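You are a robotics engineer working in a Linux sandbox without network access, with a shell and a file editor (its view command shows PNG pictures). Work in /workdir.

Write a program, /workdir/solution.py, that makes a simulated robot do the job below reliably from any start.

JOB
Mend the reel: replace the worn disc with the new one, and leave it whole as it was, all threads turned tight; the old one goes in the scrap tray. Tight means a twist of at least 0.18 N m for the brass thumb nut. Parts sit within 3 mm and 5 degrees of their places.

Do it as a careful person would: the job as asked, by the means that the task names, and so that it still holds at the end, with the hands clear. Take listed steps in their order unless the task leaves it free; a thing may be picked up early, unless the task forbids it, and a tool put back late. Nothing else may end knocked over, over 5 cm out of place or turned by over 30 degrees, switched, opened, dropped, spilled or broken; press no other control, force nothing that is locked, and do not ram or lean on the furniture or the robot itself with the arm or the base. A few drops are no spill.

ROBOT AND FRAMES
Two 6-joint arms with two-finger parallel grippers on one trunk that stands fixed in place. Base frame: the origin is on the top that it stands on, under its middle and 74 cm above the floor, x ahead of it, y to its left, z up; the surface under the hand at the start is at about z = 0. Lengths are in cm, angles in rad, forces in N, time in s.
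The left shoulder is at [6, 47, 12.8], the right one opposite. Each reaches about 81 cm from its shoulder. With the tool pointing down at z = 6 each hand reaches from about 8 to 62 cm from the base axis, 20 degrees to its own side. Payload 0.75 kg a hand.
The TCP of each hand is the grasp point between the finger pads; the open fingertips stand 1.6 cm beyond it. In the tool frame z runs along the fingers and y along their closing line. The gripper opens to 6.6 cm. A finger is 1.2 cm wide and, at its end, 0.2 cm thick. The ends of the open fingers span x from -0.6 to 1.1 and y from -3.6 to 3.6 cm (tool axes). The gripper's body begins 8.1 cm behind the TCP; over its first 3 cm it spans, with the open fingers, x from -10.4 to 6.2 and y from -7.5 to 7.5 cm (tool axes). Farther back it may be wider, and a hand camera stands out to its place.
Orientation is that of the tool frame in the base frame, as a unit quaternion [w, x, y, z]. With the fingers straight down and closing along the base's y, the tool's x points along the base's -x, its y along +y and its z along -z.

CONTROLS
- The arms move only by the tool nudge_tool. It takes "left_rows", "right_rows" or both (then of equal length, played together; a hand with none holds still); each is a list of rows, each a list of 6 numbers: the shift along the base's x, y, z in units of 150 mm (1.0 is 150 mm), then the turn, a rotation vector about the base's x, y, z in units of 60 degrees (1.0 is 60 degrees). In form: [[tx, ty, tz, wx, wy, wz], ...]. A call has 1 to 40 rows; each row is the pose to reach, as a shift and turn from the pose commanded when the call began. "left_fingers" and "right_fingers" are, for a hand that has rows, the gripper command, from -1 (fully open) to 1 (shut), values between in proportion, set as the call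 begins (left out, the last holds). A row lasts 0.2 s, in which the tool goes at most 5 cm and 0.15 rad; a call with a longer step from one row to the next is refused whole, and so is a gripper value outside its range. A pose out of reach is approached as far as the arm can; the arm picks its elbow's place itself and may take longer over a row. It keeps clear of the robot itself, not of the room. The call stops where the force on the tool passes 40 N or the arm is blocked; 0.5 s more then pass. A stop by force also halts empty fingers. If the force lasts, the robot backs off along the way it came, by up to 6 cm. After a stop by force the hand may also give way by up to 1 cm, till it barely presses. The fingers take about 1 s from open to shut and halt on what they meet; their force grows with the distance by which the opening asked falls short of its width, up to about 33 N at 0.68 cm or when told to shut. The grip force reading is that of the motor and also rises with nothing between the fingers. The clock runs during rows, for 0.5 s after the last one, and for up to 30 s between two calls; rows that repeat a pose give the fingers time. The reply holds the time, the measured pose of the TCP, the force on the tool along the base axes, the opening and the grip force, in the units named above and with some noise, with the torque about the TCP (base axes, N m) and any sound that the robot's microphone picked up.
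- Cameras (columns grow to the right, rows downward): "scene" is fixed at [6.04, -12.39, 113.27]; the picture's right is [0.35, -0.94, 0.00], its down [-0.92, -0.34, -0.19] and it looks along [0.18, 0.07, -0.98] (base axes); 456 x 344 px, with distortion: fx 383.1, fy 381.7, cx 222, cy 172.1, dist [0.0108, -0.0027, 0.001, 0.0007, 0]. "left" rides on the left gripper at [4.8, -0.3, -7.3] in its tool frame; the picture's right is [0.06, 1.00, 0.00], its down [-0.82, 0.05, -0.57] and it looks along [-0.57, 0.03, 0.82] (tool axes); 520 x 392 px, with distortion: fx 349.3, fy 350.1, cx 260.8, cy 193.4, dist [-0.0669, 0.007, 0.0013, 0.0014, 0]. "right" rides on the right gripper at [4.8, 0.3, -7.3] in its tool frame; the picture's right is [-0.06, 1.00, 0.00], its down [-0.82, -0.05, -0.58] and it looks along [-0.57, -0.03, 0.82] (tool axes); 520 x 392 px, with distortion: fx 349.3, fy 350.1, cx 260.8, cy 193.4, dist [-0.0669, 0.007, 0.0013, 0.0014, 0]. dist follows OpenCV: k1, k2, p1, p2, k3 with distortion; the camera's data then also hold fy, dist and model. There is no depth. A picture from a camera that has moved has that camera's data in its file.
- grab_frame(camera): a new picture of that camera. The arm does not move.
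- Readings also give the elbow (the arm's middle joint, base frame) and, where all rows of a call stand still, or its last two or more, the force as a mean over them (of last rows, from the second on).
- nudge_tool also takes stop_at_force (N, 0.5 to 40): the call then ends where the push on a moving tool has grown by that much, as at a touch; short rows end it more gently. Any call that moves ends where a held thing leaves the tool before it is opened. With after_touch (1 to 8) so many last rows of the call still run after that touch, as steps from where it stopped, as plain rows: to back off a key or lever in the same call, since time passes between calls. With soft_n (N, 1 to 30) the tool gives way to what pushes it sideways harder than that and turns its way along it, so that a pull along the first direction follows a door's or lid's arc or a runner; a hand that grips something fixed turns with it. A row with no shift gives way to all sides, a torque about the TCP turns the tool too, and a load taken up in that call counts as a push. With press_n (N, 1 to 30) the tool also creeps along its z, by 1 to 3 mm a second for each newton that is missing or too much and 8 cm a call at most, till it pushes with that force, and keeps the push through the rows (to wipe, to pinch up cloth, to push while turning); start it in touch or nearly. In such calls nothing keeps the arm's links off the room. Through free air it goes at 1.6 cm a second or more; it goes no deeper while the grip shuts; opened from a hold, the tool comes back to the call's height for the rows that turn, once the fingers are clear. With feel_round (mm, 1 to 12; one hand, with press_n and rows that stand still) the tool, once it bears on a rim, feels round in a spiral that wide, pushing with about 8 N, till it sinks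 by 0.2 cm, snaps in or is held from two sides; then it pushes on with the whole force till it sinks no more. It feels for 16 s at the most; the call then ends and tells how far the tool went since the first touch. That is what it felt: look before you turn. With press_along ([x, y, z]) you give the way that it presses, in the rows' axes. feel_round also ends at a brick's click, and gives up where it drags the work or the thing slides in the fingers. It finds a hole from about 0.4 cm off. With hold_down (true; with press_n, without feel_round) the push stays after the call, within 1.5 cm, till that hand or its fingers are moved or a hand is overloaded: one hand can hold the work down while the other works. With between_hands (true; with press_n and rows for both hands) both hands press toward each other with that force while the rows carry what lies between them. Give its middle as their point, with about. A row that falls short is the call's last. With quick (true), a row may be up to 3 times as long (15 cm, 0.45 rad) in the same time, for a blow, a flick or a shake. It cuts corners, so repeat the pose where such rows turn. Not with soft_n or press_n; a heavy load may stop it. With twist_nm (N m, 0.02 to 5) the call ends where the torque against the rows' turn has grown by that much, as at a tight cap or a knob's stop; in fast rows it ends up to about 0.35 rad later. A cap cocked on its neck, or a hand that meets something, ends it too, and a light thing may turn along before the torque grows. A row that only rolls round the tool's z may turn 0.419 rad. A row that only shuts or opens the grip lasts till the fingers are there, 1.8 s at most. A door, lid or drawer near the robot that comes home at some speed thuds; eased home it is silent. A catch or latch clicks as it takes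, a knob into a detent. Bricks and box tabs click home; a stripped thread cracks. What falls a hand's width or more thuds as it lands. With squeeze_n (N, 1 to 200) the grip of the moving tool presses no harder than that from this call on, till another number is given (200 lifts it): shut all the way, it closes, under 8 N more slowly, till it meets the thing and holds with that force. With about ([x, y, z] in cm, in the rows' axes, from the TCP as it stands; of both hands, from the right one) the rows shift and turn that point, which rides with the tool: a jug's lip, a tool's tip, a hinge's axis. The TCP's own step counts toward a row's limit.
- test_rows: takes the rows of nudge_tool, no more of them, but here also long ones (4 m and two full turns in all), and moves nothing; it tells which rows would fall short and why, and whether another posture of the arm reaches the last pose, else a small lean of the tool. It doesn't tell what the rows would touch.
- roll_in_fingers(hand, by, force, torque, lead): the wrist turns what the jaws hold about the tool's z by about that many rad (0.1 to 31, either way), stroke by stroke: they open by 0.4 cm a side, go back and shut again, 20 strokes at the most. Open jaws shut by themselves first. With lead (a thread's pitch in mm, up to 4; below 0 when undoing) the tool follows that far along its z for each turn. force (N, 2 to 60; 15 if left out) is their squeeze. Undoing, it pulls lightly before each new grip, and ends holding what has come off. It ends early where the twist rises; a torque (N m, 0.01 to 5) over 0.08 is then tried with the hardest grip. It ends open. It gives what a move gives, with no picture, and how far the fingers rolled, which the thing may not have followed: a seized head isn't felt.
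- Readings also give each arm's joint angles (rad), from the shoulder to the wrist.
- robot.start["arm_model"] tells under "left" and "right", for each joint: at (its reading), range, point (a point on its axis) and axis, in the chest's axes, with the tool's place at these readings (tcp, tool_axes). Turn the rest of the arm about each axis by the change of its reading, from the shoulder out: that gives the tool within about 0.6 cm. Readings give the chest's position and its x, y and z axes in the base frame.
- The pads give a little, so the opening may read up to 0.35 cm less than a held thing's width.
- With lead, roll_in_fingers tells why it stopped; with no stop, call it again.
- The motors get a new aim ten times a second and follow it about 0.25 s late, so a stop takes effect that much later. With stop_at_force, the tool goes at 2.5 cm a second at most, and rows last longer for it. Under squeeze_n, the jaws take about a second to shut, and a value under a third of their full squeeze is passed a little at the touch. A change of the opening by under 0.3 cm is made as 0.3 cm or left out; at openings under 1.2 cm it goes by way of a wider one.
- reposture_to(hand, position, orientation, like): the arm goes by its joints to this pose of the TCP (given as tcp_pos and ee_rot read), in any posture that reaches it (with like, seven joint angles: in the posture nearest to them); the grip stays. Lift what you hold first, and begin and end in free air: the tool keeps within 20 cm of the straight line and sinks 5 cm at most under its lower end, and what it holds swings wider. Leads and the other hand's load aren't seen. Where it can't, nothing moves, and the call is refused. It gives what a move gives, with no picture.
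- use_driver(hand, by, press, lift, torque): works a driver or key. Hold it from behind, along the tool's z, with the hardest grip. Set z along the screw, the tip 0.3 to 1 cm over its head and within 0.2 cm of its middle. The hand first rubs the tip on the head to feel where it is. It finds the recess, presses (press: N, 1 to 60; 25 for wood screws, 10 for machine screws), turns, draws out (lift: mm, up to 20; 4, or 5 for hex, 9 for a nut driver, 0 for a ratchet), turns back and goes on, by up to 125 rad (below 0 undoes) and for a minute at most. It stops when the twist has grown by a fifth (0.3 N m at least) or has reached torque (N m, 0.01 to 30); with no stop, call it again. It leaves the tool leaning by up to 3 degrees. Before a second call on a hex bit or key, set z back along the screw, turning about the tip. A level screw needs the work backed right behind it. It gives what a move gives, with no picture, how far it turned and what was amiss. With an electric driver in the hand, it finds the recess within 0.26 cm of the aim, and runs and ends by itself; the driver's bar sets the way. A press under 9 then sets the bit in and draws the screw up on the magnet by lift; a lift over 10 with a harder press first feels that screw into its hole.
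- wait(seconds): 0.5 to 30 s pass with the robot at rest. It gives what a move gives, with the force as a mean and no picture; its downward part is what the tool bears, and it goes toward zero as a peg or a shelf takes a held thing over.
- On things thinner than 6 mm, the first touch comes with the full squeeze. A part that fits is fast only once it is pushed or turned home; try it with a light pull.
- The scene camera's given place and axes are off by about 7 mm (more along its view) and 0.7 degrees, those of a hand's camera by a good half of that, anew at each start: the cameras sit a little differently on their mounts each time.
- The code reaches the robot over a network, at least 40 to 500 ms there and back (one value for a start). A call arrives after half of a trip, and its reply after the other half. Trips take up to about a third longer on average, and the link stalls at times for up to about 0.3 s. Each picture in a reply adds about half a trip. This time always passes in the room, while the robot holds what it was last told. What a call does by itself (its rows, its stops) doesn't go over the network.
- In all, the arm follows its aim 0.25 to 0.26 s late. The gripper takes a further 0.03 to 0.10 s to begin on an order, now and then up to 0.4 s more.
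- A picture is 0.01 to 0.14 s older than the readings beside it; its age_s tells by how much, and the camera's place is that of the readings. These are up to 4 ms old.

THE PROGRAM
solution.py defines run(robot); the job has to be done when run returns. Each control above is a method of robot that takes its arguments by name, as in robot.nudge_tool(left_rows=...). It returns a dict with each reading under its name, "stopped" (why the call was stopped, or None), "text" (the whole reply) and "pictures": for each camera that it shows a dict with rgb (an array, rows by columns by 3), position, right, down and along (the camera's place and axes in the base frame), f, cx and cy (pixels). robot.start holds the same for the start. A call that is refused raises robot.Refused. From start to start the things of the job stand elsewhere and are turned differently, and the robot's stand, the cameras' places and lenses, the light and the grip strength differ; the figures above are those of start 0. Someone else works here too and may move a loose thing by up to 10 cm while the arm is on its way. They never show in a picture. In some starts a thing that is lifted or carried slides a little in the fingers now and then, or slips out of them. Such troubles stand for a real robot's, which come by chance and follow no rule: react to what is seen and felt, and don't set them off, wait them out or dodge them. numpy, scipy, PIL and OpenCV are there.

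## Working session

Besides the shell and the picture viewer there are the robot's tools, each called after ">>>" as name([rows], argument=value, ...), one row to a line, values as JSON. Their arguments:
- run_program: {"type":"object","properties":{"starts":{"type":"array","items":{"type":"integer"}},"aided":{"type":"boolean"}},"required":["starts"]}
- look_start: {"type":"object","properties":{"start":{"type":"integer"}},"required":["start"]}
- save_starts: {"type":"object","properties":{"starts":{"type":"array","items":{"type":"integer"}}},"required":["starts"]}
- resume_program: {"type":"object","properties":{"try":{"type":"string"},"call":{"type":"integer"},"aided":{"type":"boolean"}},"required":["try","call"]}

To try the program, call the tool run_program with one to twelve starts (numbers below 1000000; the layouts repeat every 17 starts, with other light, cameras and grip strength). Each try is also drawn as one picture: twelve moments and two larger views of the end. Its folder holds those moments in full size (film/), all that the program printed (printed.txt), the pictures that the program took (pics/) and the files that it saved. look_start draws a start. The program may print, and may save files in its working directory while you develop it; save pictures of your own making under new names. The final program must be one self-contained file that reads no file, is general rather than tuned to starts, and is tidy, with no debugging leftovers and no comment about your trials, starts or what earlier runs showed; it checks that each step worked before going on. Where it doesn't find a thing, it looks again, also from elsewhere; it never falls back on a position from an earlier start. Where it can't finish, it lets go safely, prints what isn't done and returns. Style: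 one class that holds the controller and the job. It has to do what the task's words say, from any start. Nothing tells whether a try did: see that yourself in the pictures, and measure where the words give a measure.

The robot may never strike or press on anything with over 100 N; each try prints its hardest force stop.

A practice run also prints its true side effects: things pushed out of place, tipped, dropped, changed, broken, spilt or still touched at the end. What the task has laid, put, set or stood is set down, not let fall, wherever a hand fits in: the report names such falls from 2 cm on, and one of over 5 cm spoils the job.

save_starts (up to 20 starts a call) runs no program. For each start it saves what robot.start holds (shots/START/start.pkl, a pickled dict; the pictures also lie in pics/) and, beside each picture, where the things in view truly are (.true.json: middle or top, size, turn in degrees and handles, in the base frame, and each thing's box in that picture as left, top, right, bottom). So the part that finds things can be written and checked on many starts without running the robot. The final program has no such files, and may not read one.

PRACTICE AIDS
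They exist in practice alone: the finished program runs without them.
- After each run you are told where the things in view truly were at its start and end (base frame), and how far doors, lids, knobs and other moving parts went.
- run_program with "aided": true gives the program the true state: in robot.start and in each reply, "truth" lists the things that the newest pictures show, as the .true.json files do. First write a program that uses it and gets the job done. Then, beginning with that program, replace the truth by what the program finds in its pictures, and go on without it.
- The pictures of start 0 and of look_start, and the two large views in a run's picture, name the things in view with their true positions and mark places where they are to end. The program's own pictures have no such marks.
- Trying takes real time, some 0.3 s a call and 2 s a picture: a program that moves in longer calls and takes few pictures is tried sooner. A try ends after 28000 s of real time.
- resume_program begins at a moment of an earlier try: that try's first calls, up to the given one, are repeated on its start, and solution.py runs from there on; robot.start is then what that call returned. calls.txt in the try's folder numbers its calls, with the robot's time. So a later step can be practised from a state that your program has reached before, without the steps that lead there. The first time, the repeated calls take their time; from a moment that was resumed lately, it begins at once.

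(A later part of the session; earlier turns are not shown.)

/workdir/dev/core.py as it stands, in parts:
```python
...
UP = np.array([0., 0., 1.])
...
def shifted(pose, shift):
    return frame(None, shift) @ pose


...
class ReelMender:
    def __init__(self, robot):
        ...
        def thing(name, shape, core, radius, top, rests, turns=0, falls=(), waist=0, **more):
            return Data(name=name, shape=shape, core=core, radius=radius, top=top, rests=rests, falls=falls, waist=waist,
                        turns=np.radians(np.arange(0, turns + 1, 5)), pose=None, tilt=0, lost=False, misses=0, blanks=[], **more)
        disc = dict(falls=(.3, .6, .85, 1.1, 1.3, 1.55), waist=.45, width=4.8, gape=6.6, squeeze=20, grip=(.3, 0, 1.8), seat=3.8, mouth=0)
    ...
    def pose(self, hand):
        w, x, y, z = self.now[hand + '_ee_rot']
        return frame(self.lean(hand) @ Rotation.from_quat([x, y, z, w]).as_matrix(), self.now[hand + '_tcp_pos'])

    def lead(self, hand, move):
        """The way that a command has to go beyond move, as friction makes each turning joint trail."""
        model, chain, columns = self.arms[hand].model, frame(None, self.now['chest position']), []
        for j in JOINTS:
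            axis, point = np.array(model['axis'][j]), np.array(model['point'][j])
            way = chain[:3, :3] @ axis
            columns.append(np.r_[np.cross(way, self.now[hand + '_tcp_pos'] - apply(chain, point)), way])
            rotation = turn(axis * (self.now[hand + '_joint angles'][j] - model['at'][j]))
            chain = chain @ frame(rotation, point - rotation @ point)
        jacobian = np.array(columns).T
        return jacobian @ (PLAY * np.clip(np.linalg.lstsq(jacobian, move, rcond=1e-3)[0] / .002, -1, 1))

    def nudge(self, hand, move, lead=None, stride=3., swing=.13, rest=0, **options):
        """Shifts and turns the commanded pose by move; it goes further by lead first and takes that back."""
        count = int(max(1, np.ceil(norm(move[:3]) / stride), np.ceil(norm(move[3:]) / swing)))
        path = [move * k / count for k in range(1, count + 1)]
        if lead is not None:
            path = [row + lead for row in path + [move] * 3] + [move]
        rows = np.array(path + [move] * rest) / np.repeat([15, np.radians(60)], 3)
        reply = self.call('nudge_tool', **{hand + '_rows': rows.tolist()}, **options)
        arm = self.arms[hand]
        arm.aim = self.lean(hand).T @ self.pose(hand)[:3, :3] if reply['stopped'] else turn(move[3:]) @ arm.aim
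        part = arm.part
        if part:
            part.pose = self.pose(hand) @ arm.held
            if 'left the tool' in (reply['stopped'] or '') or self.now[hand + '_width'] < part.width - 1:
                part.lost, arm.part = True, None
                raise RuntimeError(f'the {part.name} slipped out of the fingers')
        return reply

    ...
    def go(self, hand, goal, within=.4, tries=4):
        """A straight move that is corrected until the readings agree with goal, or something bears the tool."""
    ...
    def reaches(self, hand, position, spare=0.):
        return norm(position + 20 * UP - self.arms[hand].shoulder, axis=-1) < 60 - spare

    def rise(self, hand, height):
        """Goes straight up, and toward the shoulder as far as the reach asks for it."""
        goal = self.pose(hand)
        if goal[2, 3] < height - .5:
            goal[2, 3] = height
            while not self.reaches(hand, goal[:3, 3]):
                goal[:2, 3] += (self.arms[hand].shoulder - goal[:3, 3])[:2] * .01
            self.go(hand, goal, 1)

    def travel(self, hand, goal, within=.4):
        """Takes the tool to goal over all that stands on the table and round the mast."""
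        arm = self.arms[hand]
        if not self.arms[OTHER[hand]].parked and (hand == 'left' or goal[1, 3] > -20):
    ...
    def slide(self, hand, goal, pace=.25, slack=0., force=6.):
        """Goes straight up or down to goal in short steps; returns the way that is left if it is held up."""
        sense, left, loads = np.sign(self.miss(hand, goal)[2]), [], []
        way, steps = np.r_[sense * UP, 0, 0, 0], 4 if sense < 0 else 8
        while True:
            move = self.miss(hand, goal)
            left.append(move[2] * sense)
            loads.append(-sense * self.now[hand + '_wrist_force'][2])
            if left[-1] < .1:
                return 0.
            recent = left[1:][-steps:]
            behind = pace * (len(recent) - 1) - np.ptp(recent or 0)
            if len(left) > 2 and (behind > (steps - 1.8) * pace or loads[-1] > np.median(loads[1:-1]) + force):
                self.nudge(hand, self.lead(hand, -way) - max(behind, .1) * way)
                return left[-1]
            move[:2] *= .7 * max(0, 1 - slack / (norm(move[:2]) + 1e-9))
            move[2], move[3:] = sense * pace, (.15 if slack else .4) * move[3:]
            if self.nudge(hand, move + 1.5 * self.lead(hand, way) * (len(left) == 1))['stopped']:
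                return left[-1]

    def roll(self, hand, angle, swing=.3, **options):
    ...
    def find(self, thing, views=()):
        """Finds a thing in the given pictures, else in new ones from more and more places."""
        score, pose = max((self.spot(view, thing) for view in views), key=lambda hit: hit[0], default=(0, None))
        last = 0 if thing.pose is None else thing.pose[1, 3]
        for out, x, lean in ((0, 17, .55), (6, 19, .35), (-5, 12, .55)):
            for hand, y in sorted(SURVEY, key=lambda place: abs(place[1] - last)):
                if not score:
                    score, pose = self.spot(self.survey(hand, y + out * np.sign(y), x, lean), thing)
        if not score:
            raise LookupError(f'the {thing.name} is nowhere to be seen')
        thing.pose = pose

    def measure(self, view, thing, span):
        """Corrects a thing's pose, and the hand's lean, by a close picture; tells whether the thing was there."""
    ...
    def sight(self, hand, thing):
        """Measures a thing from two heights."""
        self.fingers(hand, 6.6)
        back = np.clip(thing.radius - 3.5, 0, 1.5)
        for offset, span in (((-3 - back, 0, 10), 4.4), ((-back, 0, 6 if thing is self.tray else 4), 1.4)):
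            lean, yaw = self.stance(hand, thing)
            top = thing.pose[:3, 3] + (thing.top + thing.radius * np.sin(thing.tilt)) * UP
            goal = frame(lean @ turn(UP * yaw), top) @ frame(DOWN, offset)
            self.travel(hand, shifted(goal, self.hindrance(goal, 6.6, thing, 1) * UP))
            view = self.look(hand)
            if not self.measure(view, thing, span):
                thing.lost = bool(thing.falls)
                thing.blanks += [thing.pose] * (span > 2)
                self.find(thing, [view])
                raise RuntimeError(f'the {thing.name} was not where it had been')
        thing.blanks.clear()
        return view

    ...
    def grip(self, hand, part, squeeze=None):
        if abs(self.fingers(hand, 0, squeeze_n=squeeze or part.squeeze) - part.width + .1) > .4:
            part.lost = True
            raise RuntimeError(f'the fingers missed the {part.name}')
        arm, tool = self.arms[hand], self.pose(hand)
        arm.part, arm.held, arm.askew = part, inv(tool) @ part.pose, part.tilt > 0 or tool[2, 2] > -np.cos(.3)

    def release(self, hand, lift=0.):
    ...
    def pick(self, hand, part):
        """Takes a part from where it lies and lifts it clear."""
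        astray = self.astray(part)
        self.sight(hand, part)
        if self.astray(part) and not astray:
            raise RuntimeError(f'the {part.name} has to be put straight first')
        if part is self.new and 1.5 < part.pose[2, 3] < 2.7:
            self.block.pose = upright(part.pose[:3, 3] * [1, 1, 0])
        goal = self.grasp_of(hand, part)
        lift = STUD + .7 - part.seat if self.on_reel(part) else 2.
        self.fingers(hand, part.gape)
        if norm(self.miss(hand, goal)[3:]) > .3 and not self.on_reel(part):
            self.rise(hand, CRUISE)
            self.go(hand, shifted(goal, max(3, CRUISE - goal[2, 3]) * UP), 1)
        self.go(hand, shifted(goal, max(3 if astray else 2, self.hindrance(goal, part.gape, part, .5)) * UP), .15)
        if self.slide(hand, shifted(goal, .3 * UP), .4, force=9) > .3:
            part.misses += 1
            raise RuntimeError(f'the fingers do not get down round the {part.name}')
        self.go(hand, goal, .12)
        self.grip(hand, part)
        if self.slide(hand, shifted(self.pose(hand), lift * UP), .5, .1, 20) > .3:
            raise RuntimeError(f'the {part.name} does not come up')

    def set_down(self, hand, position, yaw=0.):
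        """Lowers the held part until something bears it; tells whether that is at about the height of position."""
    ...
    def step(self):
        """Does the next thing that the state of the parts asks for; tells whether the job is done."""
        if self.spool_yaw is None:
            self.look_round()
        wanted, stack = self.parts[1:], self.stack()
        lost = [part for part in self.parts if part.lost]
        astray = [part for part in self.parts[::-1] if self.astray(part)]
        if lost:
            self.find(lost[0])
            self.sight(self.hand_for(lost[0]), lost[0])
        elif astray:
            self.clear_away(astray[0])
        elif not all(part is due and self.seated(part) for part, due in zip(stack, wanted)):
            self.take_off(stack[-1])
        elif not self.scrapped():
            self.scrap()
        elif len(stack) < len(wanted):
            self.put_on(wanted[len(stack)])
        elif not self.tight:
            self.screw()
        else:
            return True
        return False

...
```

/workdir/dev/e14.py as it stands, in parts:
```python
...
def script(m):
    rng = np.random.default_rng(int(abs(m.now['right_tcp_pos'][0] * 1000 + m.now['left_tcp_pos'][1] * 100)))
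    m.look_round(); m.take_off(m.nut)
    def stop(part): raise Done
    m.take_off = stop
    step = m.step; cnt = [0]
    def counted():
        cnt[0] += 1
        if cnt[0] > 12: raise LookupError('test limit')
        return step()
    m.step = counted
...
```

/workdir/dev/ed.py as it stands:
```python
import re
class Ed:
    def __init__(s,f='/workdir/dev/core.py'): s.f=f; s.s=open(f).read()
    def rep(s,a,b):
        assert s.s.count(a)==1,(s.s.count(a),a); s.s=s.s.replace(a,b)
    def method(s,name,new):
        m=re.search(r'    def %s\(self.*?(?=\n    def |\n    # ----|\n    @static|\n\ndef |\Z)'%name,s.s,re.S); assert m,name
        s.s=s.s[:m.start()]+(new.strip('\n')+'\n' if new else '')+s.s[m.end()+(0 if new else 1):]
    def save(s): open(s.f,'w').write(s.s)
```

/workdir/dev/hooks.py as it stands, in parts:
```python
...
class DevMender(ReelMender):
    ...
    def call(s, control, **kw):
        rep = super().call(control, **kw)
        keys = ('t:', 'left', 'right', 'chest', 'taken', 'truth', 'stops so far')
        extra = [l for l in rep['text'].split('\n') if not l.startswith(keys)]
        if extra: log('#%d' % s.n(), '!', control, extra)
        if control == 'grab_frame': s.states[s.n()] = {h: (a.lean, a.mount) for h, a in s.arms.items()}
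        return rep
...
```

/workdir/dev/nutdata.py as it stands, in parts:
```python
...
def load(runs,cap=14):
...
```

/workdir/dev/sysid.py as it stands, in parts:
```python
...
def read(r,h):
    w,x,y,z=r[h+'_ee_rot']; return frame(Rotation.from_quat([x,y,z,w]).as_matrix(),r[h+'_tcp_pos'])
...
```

```bash
cd /workdir && sed 's/  */ /g; s/\[ /[/g; s/ \]/]/g; s/TRUE//' runs/030_start12/log.txt | sed -n '/DROP/,$p' | grep -v " fit " | cut -c1-230 | head -70
```

```text
!!! DROP  [3.2, -6.2, 1.3] yaw -134.0 tilt 50
#126 > find nut t 270.3
#127 go r [17. -9. 32.] n 1 miss [-0.17 -0.46 -0.5 -0.08 -1.14 0.76]
#128 spot nut 0.97 [3.25 -6.5 -0.64]
#128 > sight right nut t 274.6
#130 go r [4.21 -8.44 12.6] n 1 miss [0.01 0.32 -0.06 1.6 0.28 -0.31]
#131 go r [4.21 -8.44 11.37] n 1 miss [0.06 0.14 -0.08 -0.05 0.03 -0.18]
#132 meas nut True [3.17 -6.37 -0.08] yaw 114 tilt 49  [3.2, -6.2, 1.3] yaw -134.0 tilt 50
#133 go r [4.03 -8.08 6.37] n 1 miss [-0.11 -0.04 -0.06 -0.36 0.04 0.09]
#134 meas nut True [3.15 -6.33 -0.03] yaw 115 tilt 49  [3.2, -6.2, 1.3] yaw -134.0 tilt 50
#134 > clear_away nut t 316.1
#134 > pick right nut t 316.1
#134 > sight right nut t 316.1
#137 go r [4.11 -8.27 13.12] n 2 miss [0.01 -0.09 -0.1 -0.3 0.14 0.04]
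#138 meas nut True [3.17 -6.29 -0.15] yaw 115 tilt 50  [3.2, -6.2, 1.3] yaw -134.0 tilt 50
#140 go r [4.03 -8.01 6.3] n 2 miss [-0.02 0. 0.09 -0.16 -0.11 0.41]
#141 meas nut True [3.14 -6.35 -0.08] yaw 114 tilt 49  [3.2, -6.2, 1.3] yaw -134.0 tilt 50
#141 grasp nut [0.19 -0.39 2.26] yaw -65 hind 0.00
#144 go r [3.33 -6.73 5.18] n 2 miss [-0.03 -0.14 -0.02 -0.19 0.04 0.12]
#151 slide r [3.33 -6.73 2.48] left 0.00 F [-0.6, 1.2, 1.9] 
 ~ 3,11,238/2 0,3,202/2 -3,-1,160/2 -9,0,120/2 -11,-4,79/3 -15,0,41/2 -10,0,-1/2
#155 go r [3.33 -6.73 2.18] n 4 miss [-0.03 -0.12 0.01 -0.03 -0.23 0.3]
#165 slide r [3.25 -6.63 4.19] left 1.79 F [1.8, -6.4, 21.4]  [3.3, -5.6, 1.4] yaw -119.0 tilt 51
 ~ 4,-21,-198/-2 -3,-17,-192/-1 -3,-15,-189/-1 -4,-13,-187/-1 -3,-10,-186/-2 -2,-9,-184/-1 -2,-8,-182/-2 -2,-6,-179/-3 -7,102,-303/21
#165 ! SETBACK in pick the nut does not come up
#165 > free_hands t 363.6
#174 ! nudge_tool ['stopped in row 2 (right hand): the force on the tool passed its limit at 51 N (the readings are from after the stop); the commanded pose is now the measured one']
#174 slide r [3.18 -5.61 11.79] left 10.52 F [-1.4, 0.3, 1.5]  [3.3, -5.2, 1.4] yaw -118.0 tilt 50
 ~ 0,-5,-1061/6 5,-34,-1059/2 2,-57,-1058/-1 2,-70,-1060/-2 1,-69,-1058/-3 1,-67,-1056/-2 1,-65,-1054/-3 1,-63,-1052/-2 -7,41,-1058/2
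#174 > park right t 373.9
#178 ! SETBACK in park the right hand did not get to [3. -5. 13.]
#178 > free_hands t 378.3
#187 ! nudge_tool ['stopped in row 2 (right hand): the force on the tool passed its limit at 50 N (the readings are from after the stop); the commanded pose is now the measured one']
#187 slide r [3.09 -5.28 11.79] left 10.54 F [-0.5, -0.5, 0.1]  [3.3, -5.3, 1.4] yaw -117.0 tilt 49
 ~ 0,1,-1056/-2 0,1,-1056/-2 0,1,-1055/-2 0,2,-1055/-2 0,2,-1055/-1 0,2,-1054/-0 0,2,-1054/-2 0,2,-1054/-1 -3,10,-1057/0
#187 > park right t 388.5
#191 ! SETBACK in park the right hand did not get to [3. -5. 13.]
#191 > free_hands t 392.9
#200 ! nudge_tool ['stopped in row 2 (right hand): the force on the tool passed its limit at 64 N (the readings are from after the stop); the commanded pose is now the measured one']
#200 slide r [3.05 -5.19 11.78] left 10.55 F [0.5, -0.2, 1.0]  [3.3, -5.2, 1.4] yaw -115.0 tilt 47
 ~ 0,0,-1056/-1 2,-1,-1056/0 2,-2,-1056/-1 2,-2,-1056/0 2,-1,-1056/-0 2,-1,-1055/-1 2,0,-1055/-1 2,0,-1055/-1 -2,11,-1051/1
#200 > park right t 403.3
#204 ! SETBACK in park the right hand did not get to [3. -5. 13.]
#204 > free_hands t 407.8
#213 ! nudge_tool ['stopped in row 2 (right hand): the force on the tool passed its limit at 66 N (the readings are from after the stop); the commanded pose is now the measured one']
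#213 slide r [3.03 -5.13 11.76] left 10.49 F [-0.9, -0.9, 0.7]  [3.3, -5.2, 1.4] yaw -114.0 tilt 46
 ~ 0,0,-1049/-1 2,-1,-1050/1 2,-1,-1050/-1 2,-2,-1050/-2 2,-1,-1049/-1 2,-1,-1049/0 2,-1,-1049/-2 2,0,-1049/-1 -2,16,-1044/1
#213 > park right t 417.7
#217 ! SETBACK in park the right hand did not get to [3. -5. 13.]
#217 > free_hands t 422.0
#226 ! nudge_tool ['stopped in row 2 (right hand): the force on the tool passed its limit at 48 N (the readings are from after the stop); the commanded pose is now the measured one']
#226 slide r [3. -5.01 11.74] left 10.42 F [0.3, -0.8, 2.5]  [3.4, -5.2, 1.4] yaw -112.0 tilt 45
 ~ 1,0,-1042/0 1,1,-1041/0 2,1,-1041/-0 2,1,-1041/0 2,1,-1041/-0 2,1,-1041/1 3,1,-1042/0 3,1,-1042/-0 1,14,-1037/2
#226 > park right t 432.1
#230 ! SETBACK in park the right hand did not get to [3. -5. 13.]
#230 > free_hands t 436.5
#239 ! nudge_tool ['stopped in row 2 (right hand): the force on the tool passed its limit at 50 N (the readings are from after the stop); the commanded pose is now the measured one']
#239 slide r [3.01 -4.88 11.72] left 10.35 F [0.5, -1.4, 2.7]  [3.4, -5.2, 1.4] yaw -112.0 tilt 44
 ~ 0,0,-1035/-0 0,0,-1035/0 0,0,-1035/-1 0,0,-1035/1 0,0,-1035/-0 0,0,-1035/1 0,0,-1035/-1 0,0,-1035/0 -2,10,-1030/3
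#239 > park right t 446.7
#243 ! SETBACK in park the right hand did not get to [3. -5. 13.]
#243 > free_hands t 451.0
#252 ! nudge_tool ['stopped in row 2 (right hand): the force on the tool passed its limit at 60 N (the readings are from after the stop); the commanded pose is now the measured one']
#252 slide r [2.99 -4.79 11.69] left 10.26 F [-1.3, 1.9, 0.9]  [3.5, -5.2, 1.4] yaw -111.0 tilt 45
 ~ 0,0,-1026/-0 0,0,-1026/-0 0,0,-1026/0 0,0,-1026/1 0,0,-1026/0 0,1,-1026/-1 0,1,-1026/-0 0,1,-1026/0 -2,17,-1020/1
#252 > park right t 461.1
#253 go r [2.97 -4.62 13.] n 1 miss [-0.05 0.05 0.52 0.94 0.35 -0.23]
#254 go r [25.38 -10.04 13.] n 1 miss [0.21 -0.24 -0.42 0.14 -1.05 0.17]
#255 go r [25.38 -10.04 8.26] n 1 miss [-0.13 0.01 -0.01 -0.29 0.06 -0.04]
#256 go r [25.38 -10.04 4.63] n 1 miss [0.05 0.29 0.15 0.43 -0.2 -0.02]
```

View /workdir/runs/030_start12/film.png

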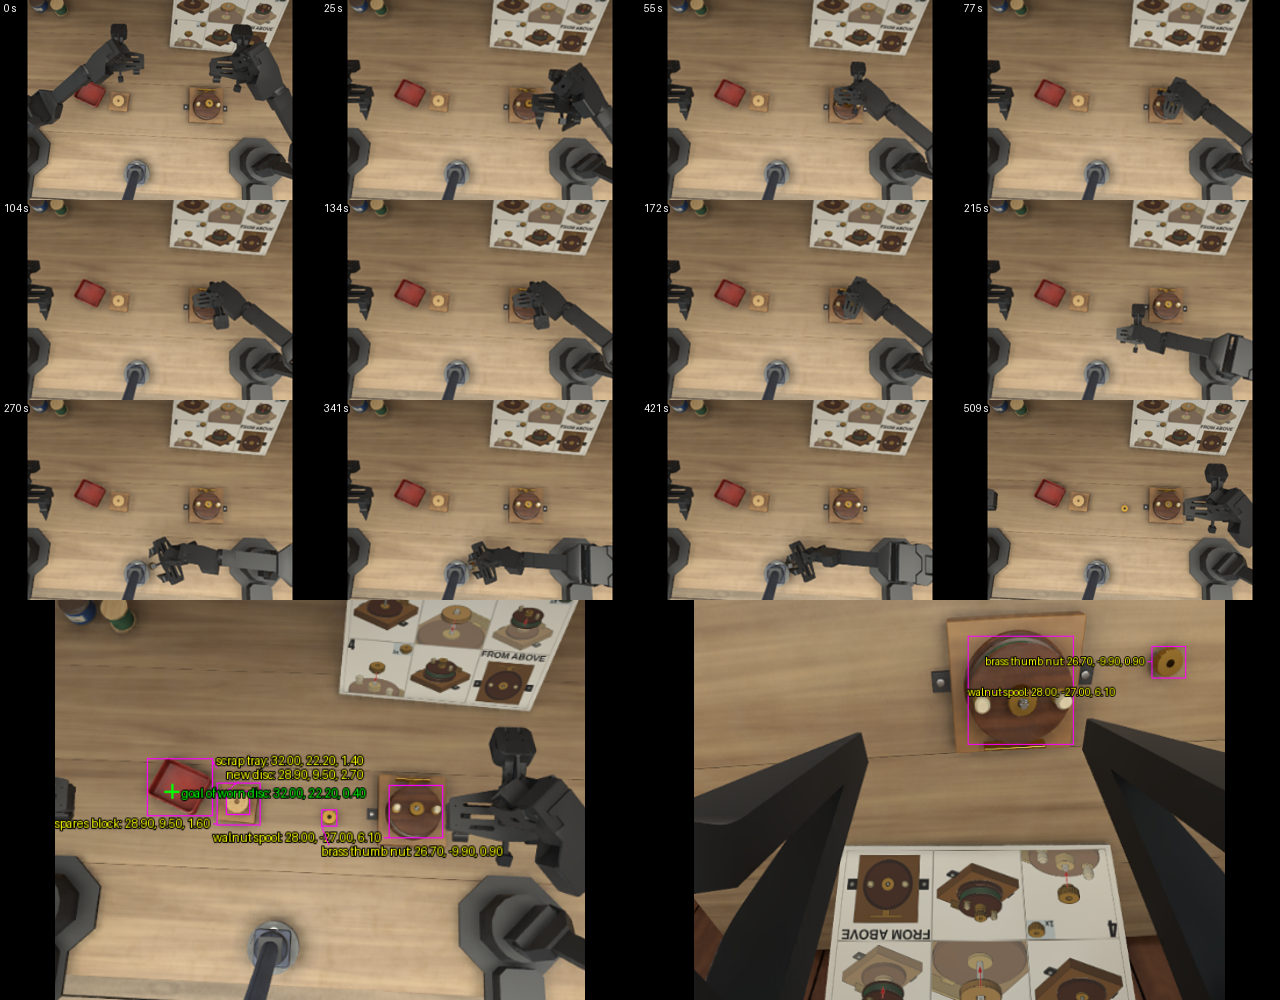

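```bash
cd /workdir && cat > dev/t2.py <<'E'
import pickle
from types import SimpleNamespace
st,calls,_,_=pickle.load(open('runs/030_start12/rec.pkl','rb'))
for n in (157,163,165,175,177,178):
    name,kw,rep=calls[n-1]
    print(n,name,[[round(v*15,2) for v in r[:3]] for r in kw.get('right_rows',[])][-2:])
    print('   ',[l[:200] for l in rep['text'].split('\n') if not l.startswith(('left','truth','chest'))], rep['stopped'])
print(rep.keys())
E
python dev/t2.py | cut -c1-900; sed 's/  */ /g; s/\[ /[/g; s/ \]/]/g; s/TRUE//' runs/030_start6/log.txt | sed -n '/DROP/,$p' | grep -v " fit \|~" | cut -c1-200 | head -40
```

```text
157 nudge_tool [[0.01, 0.28, 0.96]]
    ['t: 354.7', 'right_tcp_pos: [3.29, -6.84, 2.21]', 'right_ee_rot: [-0.196, 0.53, 0.817, 0.114]', 'right_wrist_force: [0.6, -0.9, -2.5]', 'right_wrist_torque: [0.05, 0.0, 0.02]', 'right_width: 2.86', 'right_gripper_force: 33.1', 'right_joint angles: [1.531, 0.175, 0.0, 2.182, 0.541, 0.435, 2.225]', 'right_elbow: [6.42, -35.9, 41.29]', "right hand out of reach, approached as far as the arm can: row 1 (row 1: the arm would meet the robot's body; short by 0.4 cm and 0.0 rad)", "right joints allow a turn about the tool's z of: [0.0, 0.0]"] None
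163 nudge_tool [[0.0, 0.0, 0.5]]
    ['t: 361.2', 'right_tcp_pos: [3.23, -6.71, 2.37]', 'right_ee_rot: [-0.199, 0.53, 0.816, 0.115]', 'right_wrist_force: [-0.6, 2.3, -2.0]', 'right_wrist_torque: [-0.05, -0.02, -0.04]', 'right_width: 2.86', 'right_gripper_force: 33.8', 'right_joint angles: [1.531, 0.173, 0.0, 2.18, 0.55, 0.435, 2.218]', 'right_elbow: [6.4, -36.0, 41.3]', "right hand out of reach, approached as far as the arm can: row 1 (row 1: the arm would meet the robot's body; short by 0.5 cm and 0.0 rad)", "right joints allow a turn about the tool's z of: [0.0, 0.0]"] None
165 nudge_tool [[-0.0, -0.09, -1.81], [-0.01, -0.19, -3.62]]
    ['t: 363.6', 'right_tcp_pos: [3.18, -5.61, 1.16]', 'right_ee_rot: [-0.213, 0.524, 0.813, 0.139]', 'right_wrist_force: [1.8, -6.4, 21.4]', 'right_wrist_torque: [-0.15, 0.37, 0.13]', 'right_width: 2.64', 'right_gripper_force: 33.5', 'right_joint angles: [1.534, 0.218, 0.0, 2.187, 0.703, 0.344, 2.058]', 'right_elbow: [6.48, -34.69, 40.79]', "right joints allow a turn about the tool's z of: [0.524, -0.524]"] None
175 nudge_tool [[-0.0, 0.2, 12.11], [0.0, 0.0, 11.79]]
    ['t: 375.0', 'right_tcp_pos: [3.09, -5.25, 1.21]', 'right_ee_rot: [-0.22, 0.519, 0.814, 0.141]', 'right_wrist_force: [0.0, 0.8, 0.3]', 'right_wrist_torque: [0.06, 0.02, 0.03]', 'right_width: 2.62', 'right_gripper_force: 33.0', 'right_joint angles: [1.531, 0.225, 0.0, 2.182, 0.754, 0.344, 2.0]', 'right_elbow: [6.5, -34.51, 40.71]', "right hand out of reach, approached as far as the arm can: row 1 (row 1: the arm would meet the robot's body; short by 2.2 cm and 0.0 rad)", "right joints allow a turn about the tool's z of: [0.0, -0.175]", 'stops so far: 1, the hardest at 51 N'] None
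177 nudge_tool [[0.01, 0.27, 12.1], [0.02, 0.07, 11.78]]
    ['t: 377.2', 'right_tcp_pos: [3.09, -5.28, 1.22]', 'right_ee_rot: [-0.219, 0.518, 0.815, 0.14]', 'right_wrist_force: [-0.2, 0.6, -0.8]', 'right_wrist_torque: [0.0, -0.02, -0.05]', 'right_width: 2.59', 'right_gripper_force: 32.9', 'right_joint angles: [1.531, 0.225, 0.0, 2.18, 0.75, 0.346, 2.0]', 'right_elbow: [6.5, -34.51, 40.71]', "right hand out of reach, approached as far as the arm can: row 1 (row 1: the arm would meet the robot's body; short by 2.3 cm and 0.0 rad)", "right joints allow a turn about the tool's z of: [0.0, -0.175]", 'stops so far: 1, the hardest at 51 N'] None
178 nudge_tool [[0.01, 0.28, 12.1], [0.02, 0.08, 11.78]]
    ['t: 378.3', 'right_tcp_pos: [3.09, -5.28, 1.23]', 'right_ee_rot: [-0.219, 0.518, 0.815, 0.14]', 'right_wrist_force: [0.1, -0.3, -1.3]', 'right_wrist_torque: [0.04, -0.03, 0.01]', 'right_width: 2.59', 'right_gripper_force: 33.4', 'right_joint angles: [1.531, 0.225, 0.0, 2.18, 0.749, 0.346, 2.0]', 'right_elbow: [6.5, -34.51, 40.71]', "right hand out of reach, approached as far as the arm can: row 1 (row 1: the arm would meet the robot's body; short by 2.3 cm and 0.0 rad)", "right joints allow a turn about the tool's z of: [0.0, -0.175]", 'stops so far: 1, the hardest at 51 N'] None
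dict_keys(['stopped', 'text', 't', 'left_tcp_pos', 'left_ee_rot', 'left_wrist_force', 'left_wrist_torque', 'left_width', 'left_gripper_force', 'left_joint angles', 'left_elbow', 'right_tcp_pos', 'right_ee_rot', 'right_wrist_force', 'right_wrist_torque', 'right_width', 'right_gripper_force', 'right_joint angles', 'right_elbow', 'right hand out of reach, approached as far as the arm can', "right joints allow a turn about the tool's z of", 'chest position', 'chest axes', 'stops so far', 'truth', 'pictures'])
!!! DROP  [3.7, -6.3, 0.9] yaw -116.0 tilt 0
#126 > find nut t 239.5
#127 go r [17. -9. 32.] n 1 miss [-0.31 -0.53 -0.23 0.75 -2.21 0.32]
#128 spot nut 0.94 [3.41 -6.52 0.26]
#128 > sight right nut t 243.1
#130 go r [4.41 -8.43 12.6] n 1 miss [0.28 0.32 -0.08 0.87 1.35 -0.47]
#131 go r [4.41 -8.43 12.27] n 1 miss [0.03 0.12 -0.18 -0.51 0.15 0.14]
#132 meas nut True [3.7 -6.35 0.23] yaw -0 tilt 0  [3.7, -6.3, 0.9] yaw -116.0 tilt 0
#133 go r [4.67 -8.01 5.54] n 1 miss [-0.13 0.13 -0.04 0.14 -0.06 0.09]
#134 meas nut False [3.7 -6.35 0.23] yaw -0 tilt 0  [-2.2, -9.7, 0.9] yaw -123.0 tilt 0
#134 > find nut . t 253.6
#134 spot nut 0.64 [-2.05 -9.59 0.19]
#134 ! SETBACK in sight the nut was not where it had been
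#134 > free_hands t 253.6
#134 > find nut t 253.6
#135 go r [4.8 -8.14 12.6] n 1 miss [0.13 0.12 0.7 0.9 -0.23 -0.21]
#137 go r [17. -9. 32.] n 2 miss [-0.16 -0.13 0.66 0.94 -0.18 0.14]
#139 go r [17. -30. 32.] n 1 miss [0.05 0.28 -0.71 -0.81 -0.03 0.02]
#140 spot nut 0.77 [27.92 -26.37 6.83]
#140 > sight right nut t 294.7
#142 go r [24.92 -26.37 18.63] n 1 miss [0.1 0.06 0.14 0.01 0.1 -0.69]
#143 meas nut False [27.92 -26.37 6.83] yaw -155 tilt 0  [-2.2, -9.7, 0.9] yaw -123.0 tilt 0
#143 > find nut . t 327.6
#144 go r [17. -30. 32.] n 1 miss [0.04 0.01 -0.29 0.14 0.24 0.47]
#146 go r [17. -9. 32.] n 1 miss [-0.17 -0.14 0.57 0.22 0.07 0.09]
#148 go r [20. -33. 32.] n 1 miss [0. 0.12 -0.53 -0.27 -0.29 -0.34]
#149 go l [17. 11. 32.] n 1 miss [-0.23 0.14 0.51 -0.22 0.05 0.06]
#150 spot nut 0.78 [0.47 -6.77 -0.79]
#150 ! SETBACK in sight the nut was not where it had been
#150 > free_hands t 415.9
#150 > find nut t 415.9
#151 go l [20. 33. 32.] n 1 miss [0.25 -0.13 -0.53 0.34 -0.23 0.34]
#152 go r [17. -9. 32.] n 1 miss [-0.24 -0.34 0.49 0.4 0.54 -0.08]
#154 go r [20. -33. 32.] n 1 miss [0.35 0.24 -0.63 -0.27 -0.63 -0.46]
#155 go l [17. 11. 32.] n 1 miss [-0.1 0.07 0.29 -0.72 -0.06 -0.03]
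#156 spot nut 0.84 [0.35 -6.85 -0.89]
#156 > sight right nut t 457.7
#158 go l [20. 33. 32.] n 1 miss [-0.12 0.02 -0.45 0.57 0.23 0.34]
#159 go r [0.73 -14.27 12.6] n 1 miss [-0.09 0.18 0.07 -1.2 0.28 0.06]
#160 go r [0.73 -14.27 8.25] n 1 miss [0.08 0.08 0.29 0.49 -0.12 -0.12]
```

```bash
cd /workdir && sed 's/  */ /g; s/\[ /[/g; s/ \]/]/g; s/TRUE//' runs/030_start10/log.txt | awk '/DROP/{n++} n==2' | grep -v " fit \|~\| go " | cut -c1-200 | head -70
```

```text
!!! DROP 
#278 > find nut t 481.5
#280 spot nut 0.95 [9.75 -29.27 1.6]
#280 > sight right nut t 485.7
#284 meas nut True [8.82 -29.56 0.13] yaw -42 tilt 179 
#286 meas nut True [8.88 -29.57 -0.84] yaw -42 tilt 0 
#286 > clear_away nut t 498.6
#286 > pick right nut t 498.6
#286 > sight right nut t 498.6
#289 meas nut True [8.84 -29.47 -0.58] yaw -42 tilt 0 
#291 meas nut True [8.8 -29.54 -0.88] yaw -42 tilt 0 
#291 grasp nut [0.07 0.45 2.08] yaw 81 hind 0.00
#300 slide r [8.88 -29.09 1.51] left 0.00 F [0.0, 0.6, 1.2] 
#308 slide r [8.83 -29.06 3.13] left 0.00 F [1.0, -1.2, -4.6]  [10.1, -30.4, 3.0] yaw -19.0 tilt 180
#308 > park right t 529.3
#323 slide r [24.48 -6.95 0.71] left 0.85 F [1.6, 0.2, 4.0]  [24.3, -8.0, 0.9] yaw -99.0 tilt 180
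#328 slide r [24.5 -7.1 3.57] left 0.00 F [2.3, 3.1, -2.2] 
#328 > sight right nut t 557.3
#332 meas nut True [23.38 -7.11 0.25] yaw -3 tilt 180 
#335 meas nut True [23.53 -7.11 0.16] yaw -15 tilt 179 
#335 > clear_away nut t 568.5
#335 > pick right nut t 568.5
#335 > sight right nut t 568.5
#339 meas nut True [23.4 -7.11 0.19] yaw 58 tilt 180 
#342 meas nut True [23.55 -7.13 0.2] yaw -23 tilt 179 
#342 grasp nut [0.7 0. 1.45] yaw -0 hind 0.00
#354 slide r [24.25 -7.13 1.95] left 0.00 F [-2.6, -3.1, 1.6] 
#362 slide r [24.19 -7.19 3.59] left 0.00 F [3.8, 3.6, -3.0]  [24.4, -8.0, 2.9] yaw -99.0 tilt 180
#362 > park right t 608.3
#379 slide r [23.29 -7.07 0.99] left 0.18 F [0.5, 0.3, 2.2]  [25.6, -7.1, 1.6] yaw -91.0 tilt 97
#384 slide r [23.43 -7.04 3.19] left 0.00 F [0.5, 2.4, -3.1] 
#384 > sight right nut t 635.2
#388 meas nut True [24.89 -6.8 0.19] yaw -4 tilt 90  [25.4, -7.7, 1.5] yaw -93.0 tilt 90
#390 meas nut True [25. -6.82 0.34] yaw -4 tilt 90  [25.4, -7.7, 1.5] yaw -93.0 tilt 90
#390 > clear_away nut t 645.2
#390 > pick right nut t 645.2
#390 > sight right nut t 645.2
#394 meas nut True [24.85 -6.76 0.26] yaw -4 tilt 91  [25.4, -7.7, 1.5] yaw -93.0 tilt 90
#397 meas nut True [25. -6.8 0.26] yaw -4 tilt 91  [25.4, -7.7, 1.5] yaw -93.0 tilt 90
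#397 grasp nut [0. 0. 2.18] yaw -4 hind 0.00
#406 slide r [25. -6.8 2.74] left 0.00 F [0.3, 1.7, 1.4] 
#416 slide r [25.19 -6.62 4.56] left 0.00 F [0.6, 0.4, -4.0]  [25.4, -7.5, 3.5] yaw -93.0 tilt 90
#416 > park right t 683.5
#435 slide r [23.54 -6.8 0.89] left 0.64 F [0.6, 0.3, 2.4]  [25.4, -7.0, 1.3] yaw -67.0 tilt 42
#440 slide r [23.56 -6.9 3.55] left 0.00 F [0.3, 0.8, -2.8] 
#440 > sight right nut t 711.6
#444 meas nut True [24.9 -6.22 0.33] yaw -5 tilt 48  [25.6, -7.1, 1.3] yaw -70.0 tilt 50
#446 meas nut True [25.08 -6.21 0.34] yaw -5 tilt 48  [25.6, -7.1, 1.3] yaw -70.0 tilt 50
#446 > clear_away nut t 721.7
#446 > pick right nut t 721.7
#446 > sight right nut t 721.7
#450 meas nut True [24.89 -6.14 0.33] yaw -3 tilt 48  [25.6, -7.1, 1.3] yaw -70.0 tilt 50
#453 meas nut True [25.06 -6.2 0.37] yaw -5 tilt 48  [25.6, -7.1, 1.3] yaw -70.0 tilt 50
#453 grasp nut [0. 0. 2.18] yaw -5 hind 0.00
#466 slide r [25.06 -6.2 2.84] left 0.00 F [0.2, 1.9, 2.1] 
#475 slide r [25. -6.08 4.38] left 0.00 F [0.1, 0.2, -4.0]  [25.6, -6.9, 3.2] yaw -72.0 tilt 50
#475 > park right t 764.3
#493 slide r [23.56 -6.88 0.31] left 0.74 F [1.0, 0.8, 1.0]  [25.8, -7.0, 1.1] yaw -59.0 tilt 2
#499 slide r [23.68 -6.92 3.05] left 0.00 F [0.1, -0.2, -3.4] 
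#499 > sight right nut t 792.7
#503 meas nut True [24.88 -6.16 0.03] yaw -0 tilt 0  [25.7, -7.0, 0.9] yaw -58.0 tilt 0
#506 meas nut True [25.03 -6.19 0.19] yaw -0 tilt 0  [25.7, -7.0, 0.9] yaw -58.0 tilt 0
#506 > pick right nut t 804.6
#506 > sight right nut t 804.6
#510 meas nut True [24.9 -6.2 0.02] yaw -0 tilt 0  [25.7, -7.0, 0.9] yaw -58.0 tilt 0
#513 meas nut True [24.97 -6.2 0.27] yaw -0 tilt 0  [25.7, -7.0, 0.9] yaw -58.0 tilt 0
#513 grasp nut [0. 0. 2.] yaw -0 hind 0.00
#519 slide r [24.97 -6.2 2.57] left 0.00 F [1.0, 0.9, 2.4] 
#528 slide r [24.97 -6.23 4.16] left 0.00 F [0.0, -0.4, -3.5]  [25.8, -6.9, 3.0] yaw -58.0 tilt 0
```

```bash
cd /workdir && cat > dev/t2.py <<'E'
import pickle,glob
for d in sorted(glob.glob('runs/01[78]_*')+glob.glob('runs/02[678]_*')+glob.glob('runs/030_*')):
    try: st,calls,_,_=pickle.load(open(d+'/rec.pkl','rb'))
    except Exception as e: continue
    out=[(n+1,c[2][[k for k in c[2] if 'out of reach' in k][0]], c[2]['right_tcp_pos']) for n,c in enumerate(calls) if isinstance(c[2],dict) and 'out of reach' in c[2]['text']]
    if out: print(d[5:],len(out),str(out[:2])[:330])
E
python dev/t2.py
```

```text
017_start12 1 [(1, 'row 4 (row 4: joint 5 at its end (1 is at the shoulder); short by 0.7 cm and 0.0 rad)', [30.36, -28.86, 33.9])]
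026_start0 5 [(1, 'row 3 (row 3: joint 5 at its end (1 is at the shoulder); short by 0.5 cm and 0.0 rad)', [31.35, -16.09, 24.69]), (410, 'row 5 (row 5: joint 5 at its end (1 is at the shoulder); short by 0.8 cm and 0.087 rad)', [22.29, -35.52, 31.76])]
026_start2 15 [(329, 'row 5 (row 5: joint 5 at its end (1 is at the shoulder); short by 0.8 cm and 0.105 rad)', [22.46, -35.25, 31.95]), (346, 'row 5 (row 5: joint 5 at its end (1 is at the shoulder); short by 0.8 cm and 0.087 rad)', [22.35, -35.53, 31.66])]
026_start3 5 [(248, 'row 5 (row 5: joint 5 at its end (1 is at the shoulder); short by 0.5 cm and 0.07 rad)', [16.78, -30.03, 32.42]), (255, 'row 4 (row 4: joint 5 at its end (1 is at the shoulder); short by 1.1 cm and 0.0 rad)', [23.09, -25.8, 31.98])]
026_start4 36 [(248, 'row 5 (row 5: joint 5 at its end (1 is at the shoulder); short by 0.8 cm and 0.122 rad)', [22.15, -35.4, 31.78]), (249, 'row 1 (row 1: joint 5 at its end (1 is at the shoulder); short by 1.1 cm and 0.105 rad)', [22.2, -35.4, 31.76])]
026_start5 2 [(88, 'row 5 (row 5: joint 5 at its end (1 is at the shoulder); short by 0.9 cm and 0.105 rad)', [22.4, -35.24, 31.82]), (102, 'row 5 (row 5: joint 5 at its end (1 is at the shoulder); short by 0.9 cm and 0.105 rad)', [22.32, -35.36, 31.75])]
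026_start6 1 [(394, 'row 5 (row 5: joint 5 at its end (1 is at the shoulder); short by 1.0 cm and 0.122 rad)', [22.31, -35.34, 31.76])]
027_start0 1 [(1, 'row 3 (row 3: joint 5 at its end (1 is at the shoulder); short by 0.5 cm and 0.0 rad)', [31.35, -16.09, 24.69])]
028_start12 1 [(1, 'row 4 (row 4: joint 5 at its end (1 is at the shoulder); short by 0.7 cm and 0.0 rad)', [30.36, -28.86, 33.9])]
028_start14 4 [(301, "row 1 (row 1: the arm would meet the robot's body; short by 0.7 cm and 0.0 rad)", [20.27, -32.77, 33.29]), (302, "row 1 (row 1: the arm would meet the robot's body; short by 0.8 cm and 0.0 rad)", [20.27, -32.77, 33.29])]
028_start15 72 [(364, "row 12 (row 12: the arm would meet the robot's body; short by 1.7 cm and 0.035 rad)", [0.64, -8.01, 13.19]), (365, "row 1 (row 1: the arm would meet the robot's body; short by 2.2 cm and 0.017 rad)", [0.64, -7.98, 13.21])]
028_start210 1 [(1, 'row 4 (row 4: joint 5 at its end (1 is at the shoulder); short by 1.8 cm and 0.0 rad)', [28.47, -30.7, 32.83])]
030_start0 1 [(1, 'row 3 (row 3: joint 5 at its end (1 is at the shoulder); short by 0.5 cm and 0.0 rad)', [31.35, -16.09, 24.69])]
030_start12 85 [(1, 'row 4 (row 4: joint 5 at its end (1 is at the shoulder); short by 0.7 cm and 0.0 rad)', [30.36, -28.86, 33.9]), (157, "row 1 (row 1: the arm would meet the robot's body; short by 0.4 cm and 0.0 rad)", [3.29, -6.84, 2.21])]
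```

```bash
cd /workdir/dev && cat > t.py <<'E'
from ed import Ed
e=Ed()
e.method('rise','''
    def rise(self, hand, height):
        """Goes up: backward if the tool leans, and toward the shoulder as far as the reach asks for it."""
        goal = self.pose(hand)
        if goal[2, 3] < height - .5:
            if self.leans(hand):
                goal[:2, 3] -= goal[:2, 2] * min(height - goal[2, 3], 8)
            goal[2, 3] = height
            while not self.reaches(hand, goal[:3, 3]):
                goal[:2, 3] += (self.arms[hand].shoulder - goal[:3, 3])[:2] * .01
            self.go(hand, goal, 1)
''')
e.rep('''    def lead(self, hand, move):
''','''    def leans(self, hand):
        return self.pose(hand)[2, 2] > -np.cos(.3)

    def lead(self, hand, move):
''')
e.rep('''            if self.nudge(hand, move + 1.5 * self.lead(hand, way) * (len(left) == 1))['stopped']:
                return left[-1]
''','''            reply = self.nudge(hand, move + 1.5 * self.lead(hand, way) * (len(left) == 1))
            if reply['stopped'] or 'out of reach' in reply['text']:
                return left[-1]
''')
e.rep('''        arm, tool = self.arms[hand], self.pose(hand)
        arm.part, arm.held, arm.askew = part, inv(tool) @ part.pose, part.tilt > 0 or tool[2, 2] > -np.cos(.3)
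''','''        arm = self.arms[hand]
        arm.part, arm.held, arm.askew = part, inv(self.pose(hand)) @ part.pose, part.tilt > 0 or self.leans(hand)
''')
e.rep('''        self.grip(hand, part)
        if self.slide(hand, shifted(self.pose(hand), lift * UP), .5, .1, 20) > .3:
            raise''','''        self.grip(hand, part)
        if self.leans(hand):
            self.rise(hand, goal[2, 3] + 5)
        elif self.slide(hand, shifted(self.pose(hand), lift * UP), .5, .1, 20) > .3:
            raise''')
e.rep("pose=None, tilt=0, lost=False, misses=0, blanks=[], **more)","pose=None, tilt=0, lost=False, spotted=False,\n                        misses=0, blanks=[], **more)")
e.rep('''        thing.pose = pose

    def measure''','''        thing.pose, thing.spotted = pose, True

    def measure''')
e.rep('''        """Measures a thing from two heights."""
''','''        """Measures a thing from two heights."""
        thing.spotted = False
''')
e.rep('''            self.find(lost[0])
            self.sight(''','''            if not lost[0].spotted:
                self.find(lost[0])
            self.sight(''')
e.save()
E
python t.py; cd .. ; sed -i 's/^    m.look_round(); m.take_off(m.nut)$/    m.look_round()\n    try: m.take_off(m.nut)\n    except RuntimeError as e: print("own", e); m.free_hands(); m.step()/' dev/e14.py; sed -i "s/^    keys = .*/&/; s/if not l.startswith(keys)\]/if not l.startswith(keys) or 'out of reach' in l]/" dev/hooks.py;  cat dev/core.py dev/hooks.py dev/e14.py > solution.py && python -c "import ast;ast.parse(open('solution.py').read())" && grep -n "spotted" dev/core.py
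```

```text
137:                        turns=np.radians(np.arange(0, turns + 1, 5)), pose=None, tilt=0, lost=False, spotted=False,
620:        thing.pose, thing.spotted = pose, True
676:        thing.spotted = False
1089:            if not lost[0].spotted:
```

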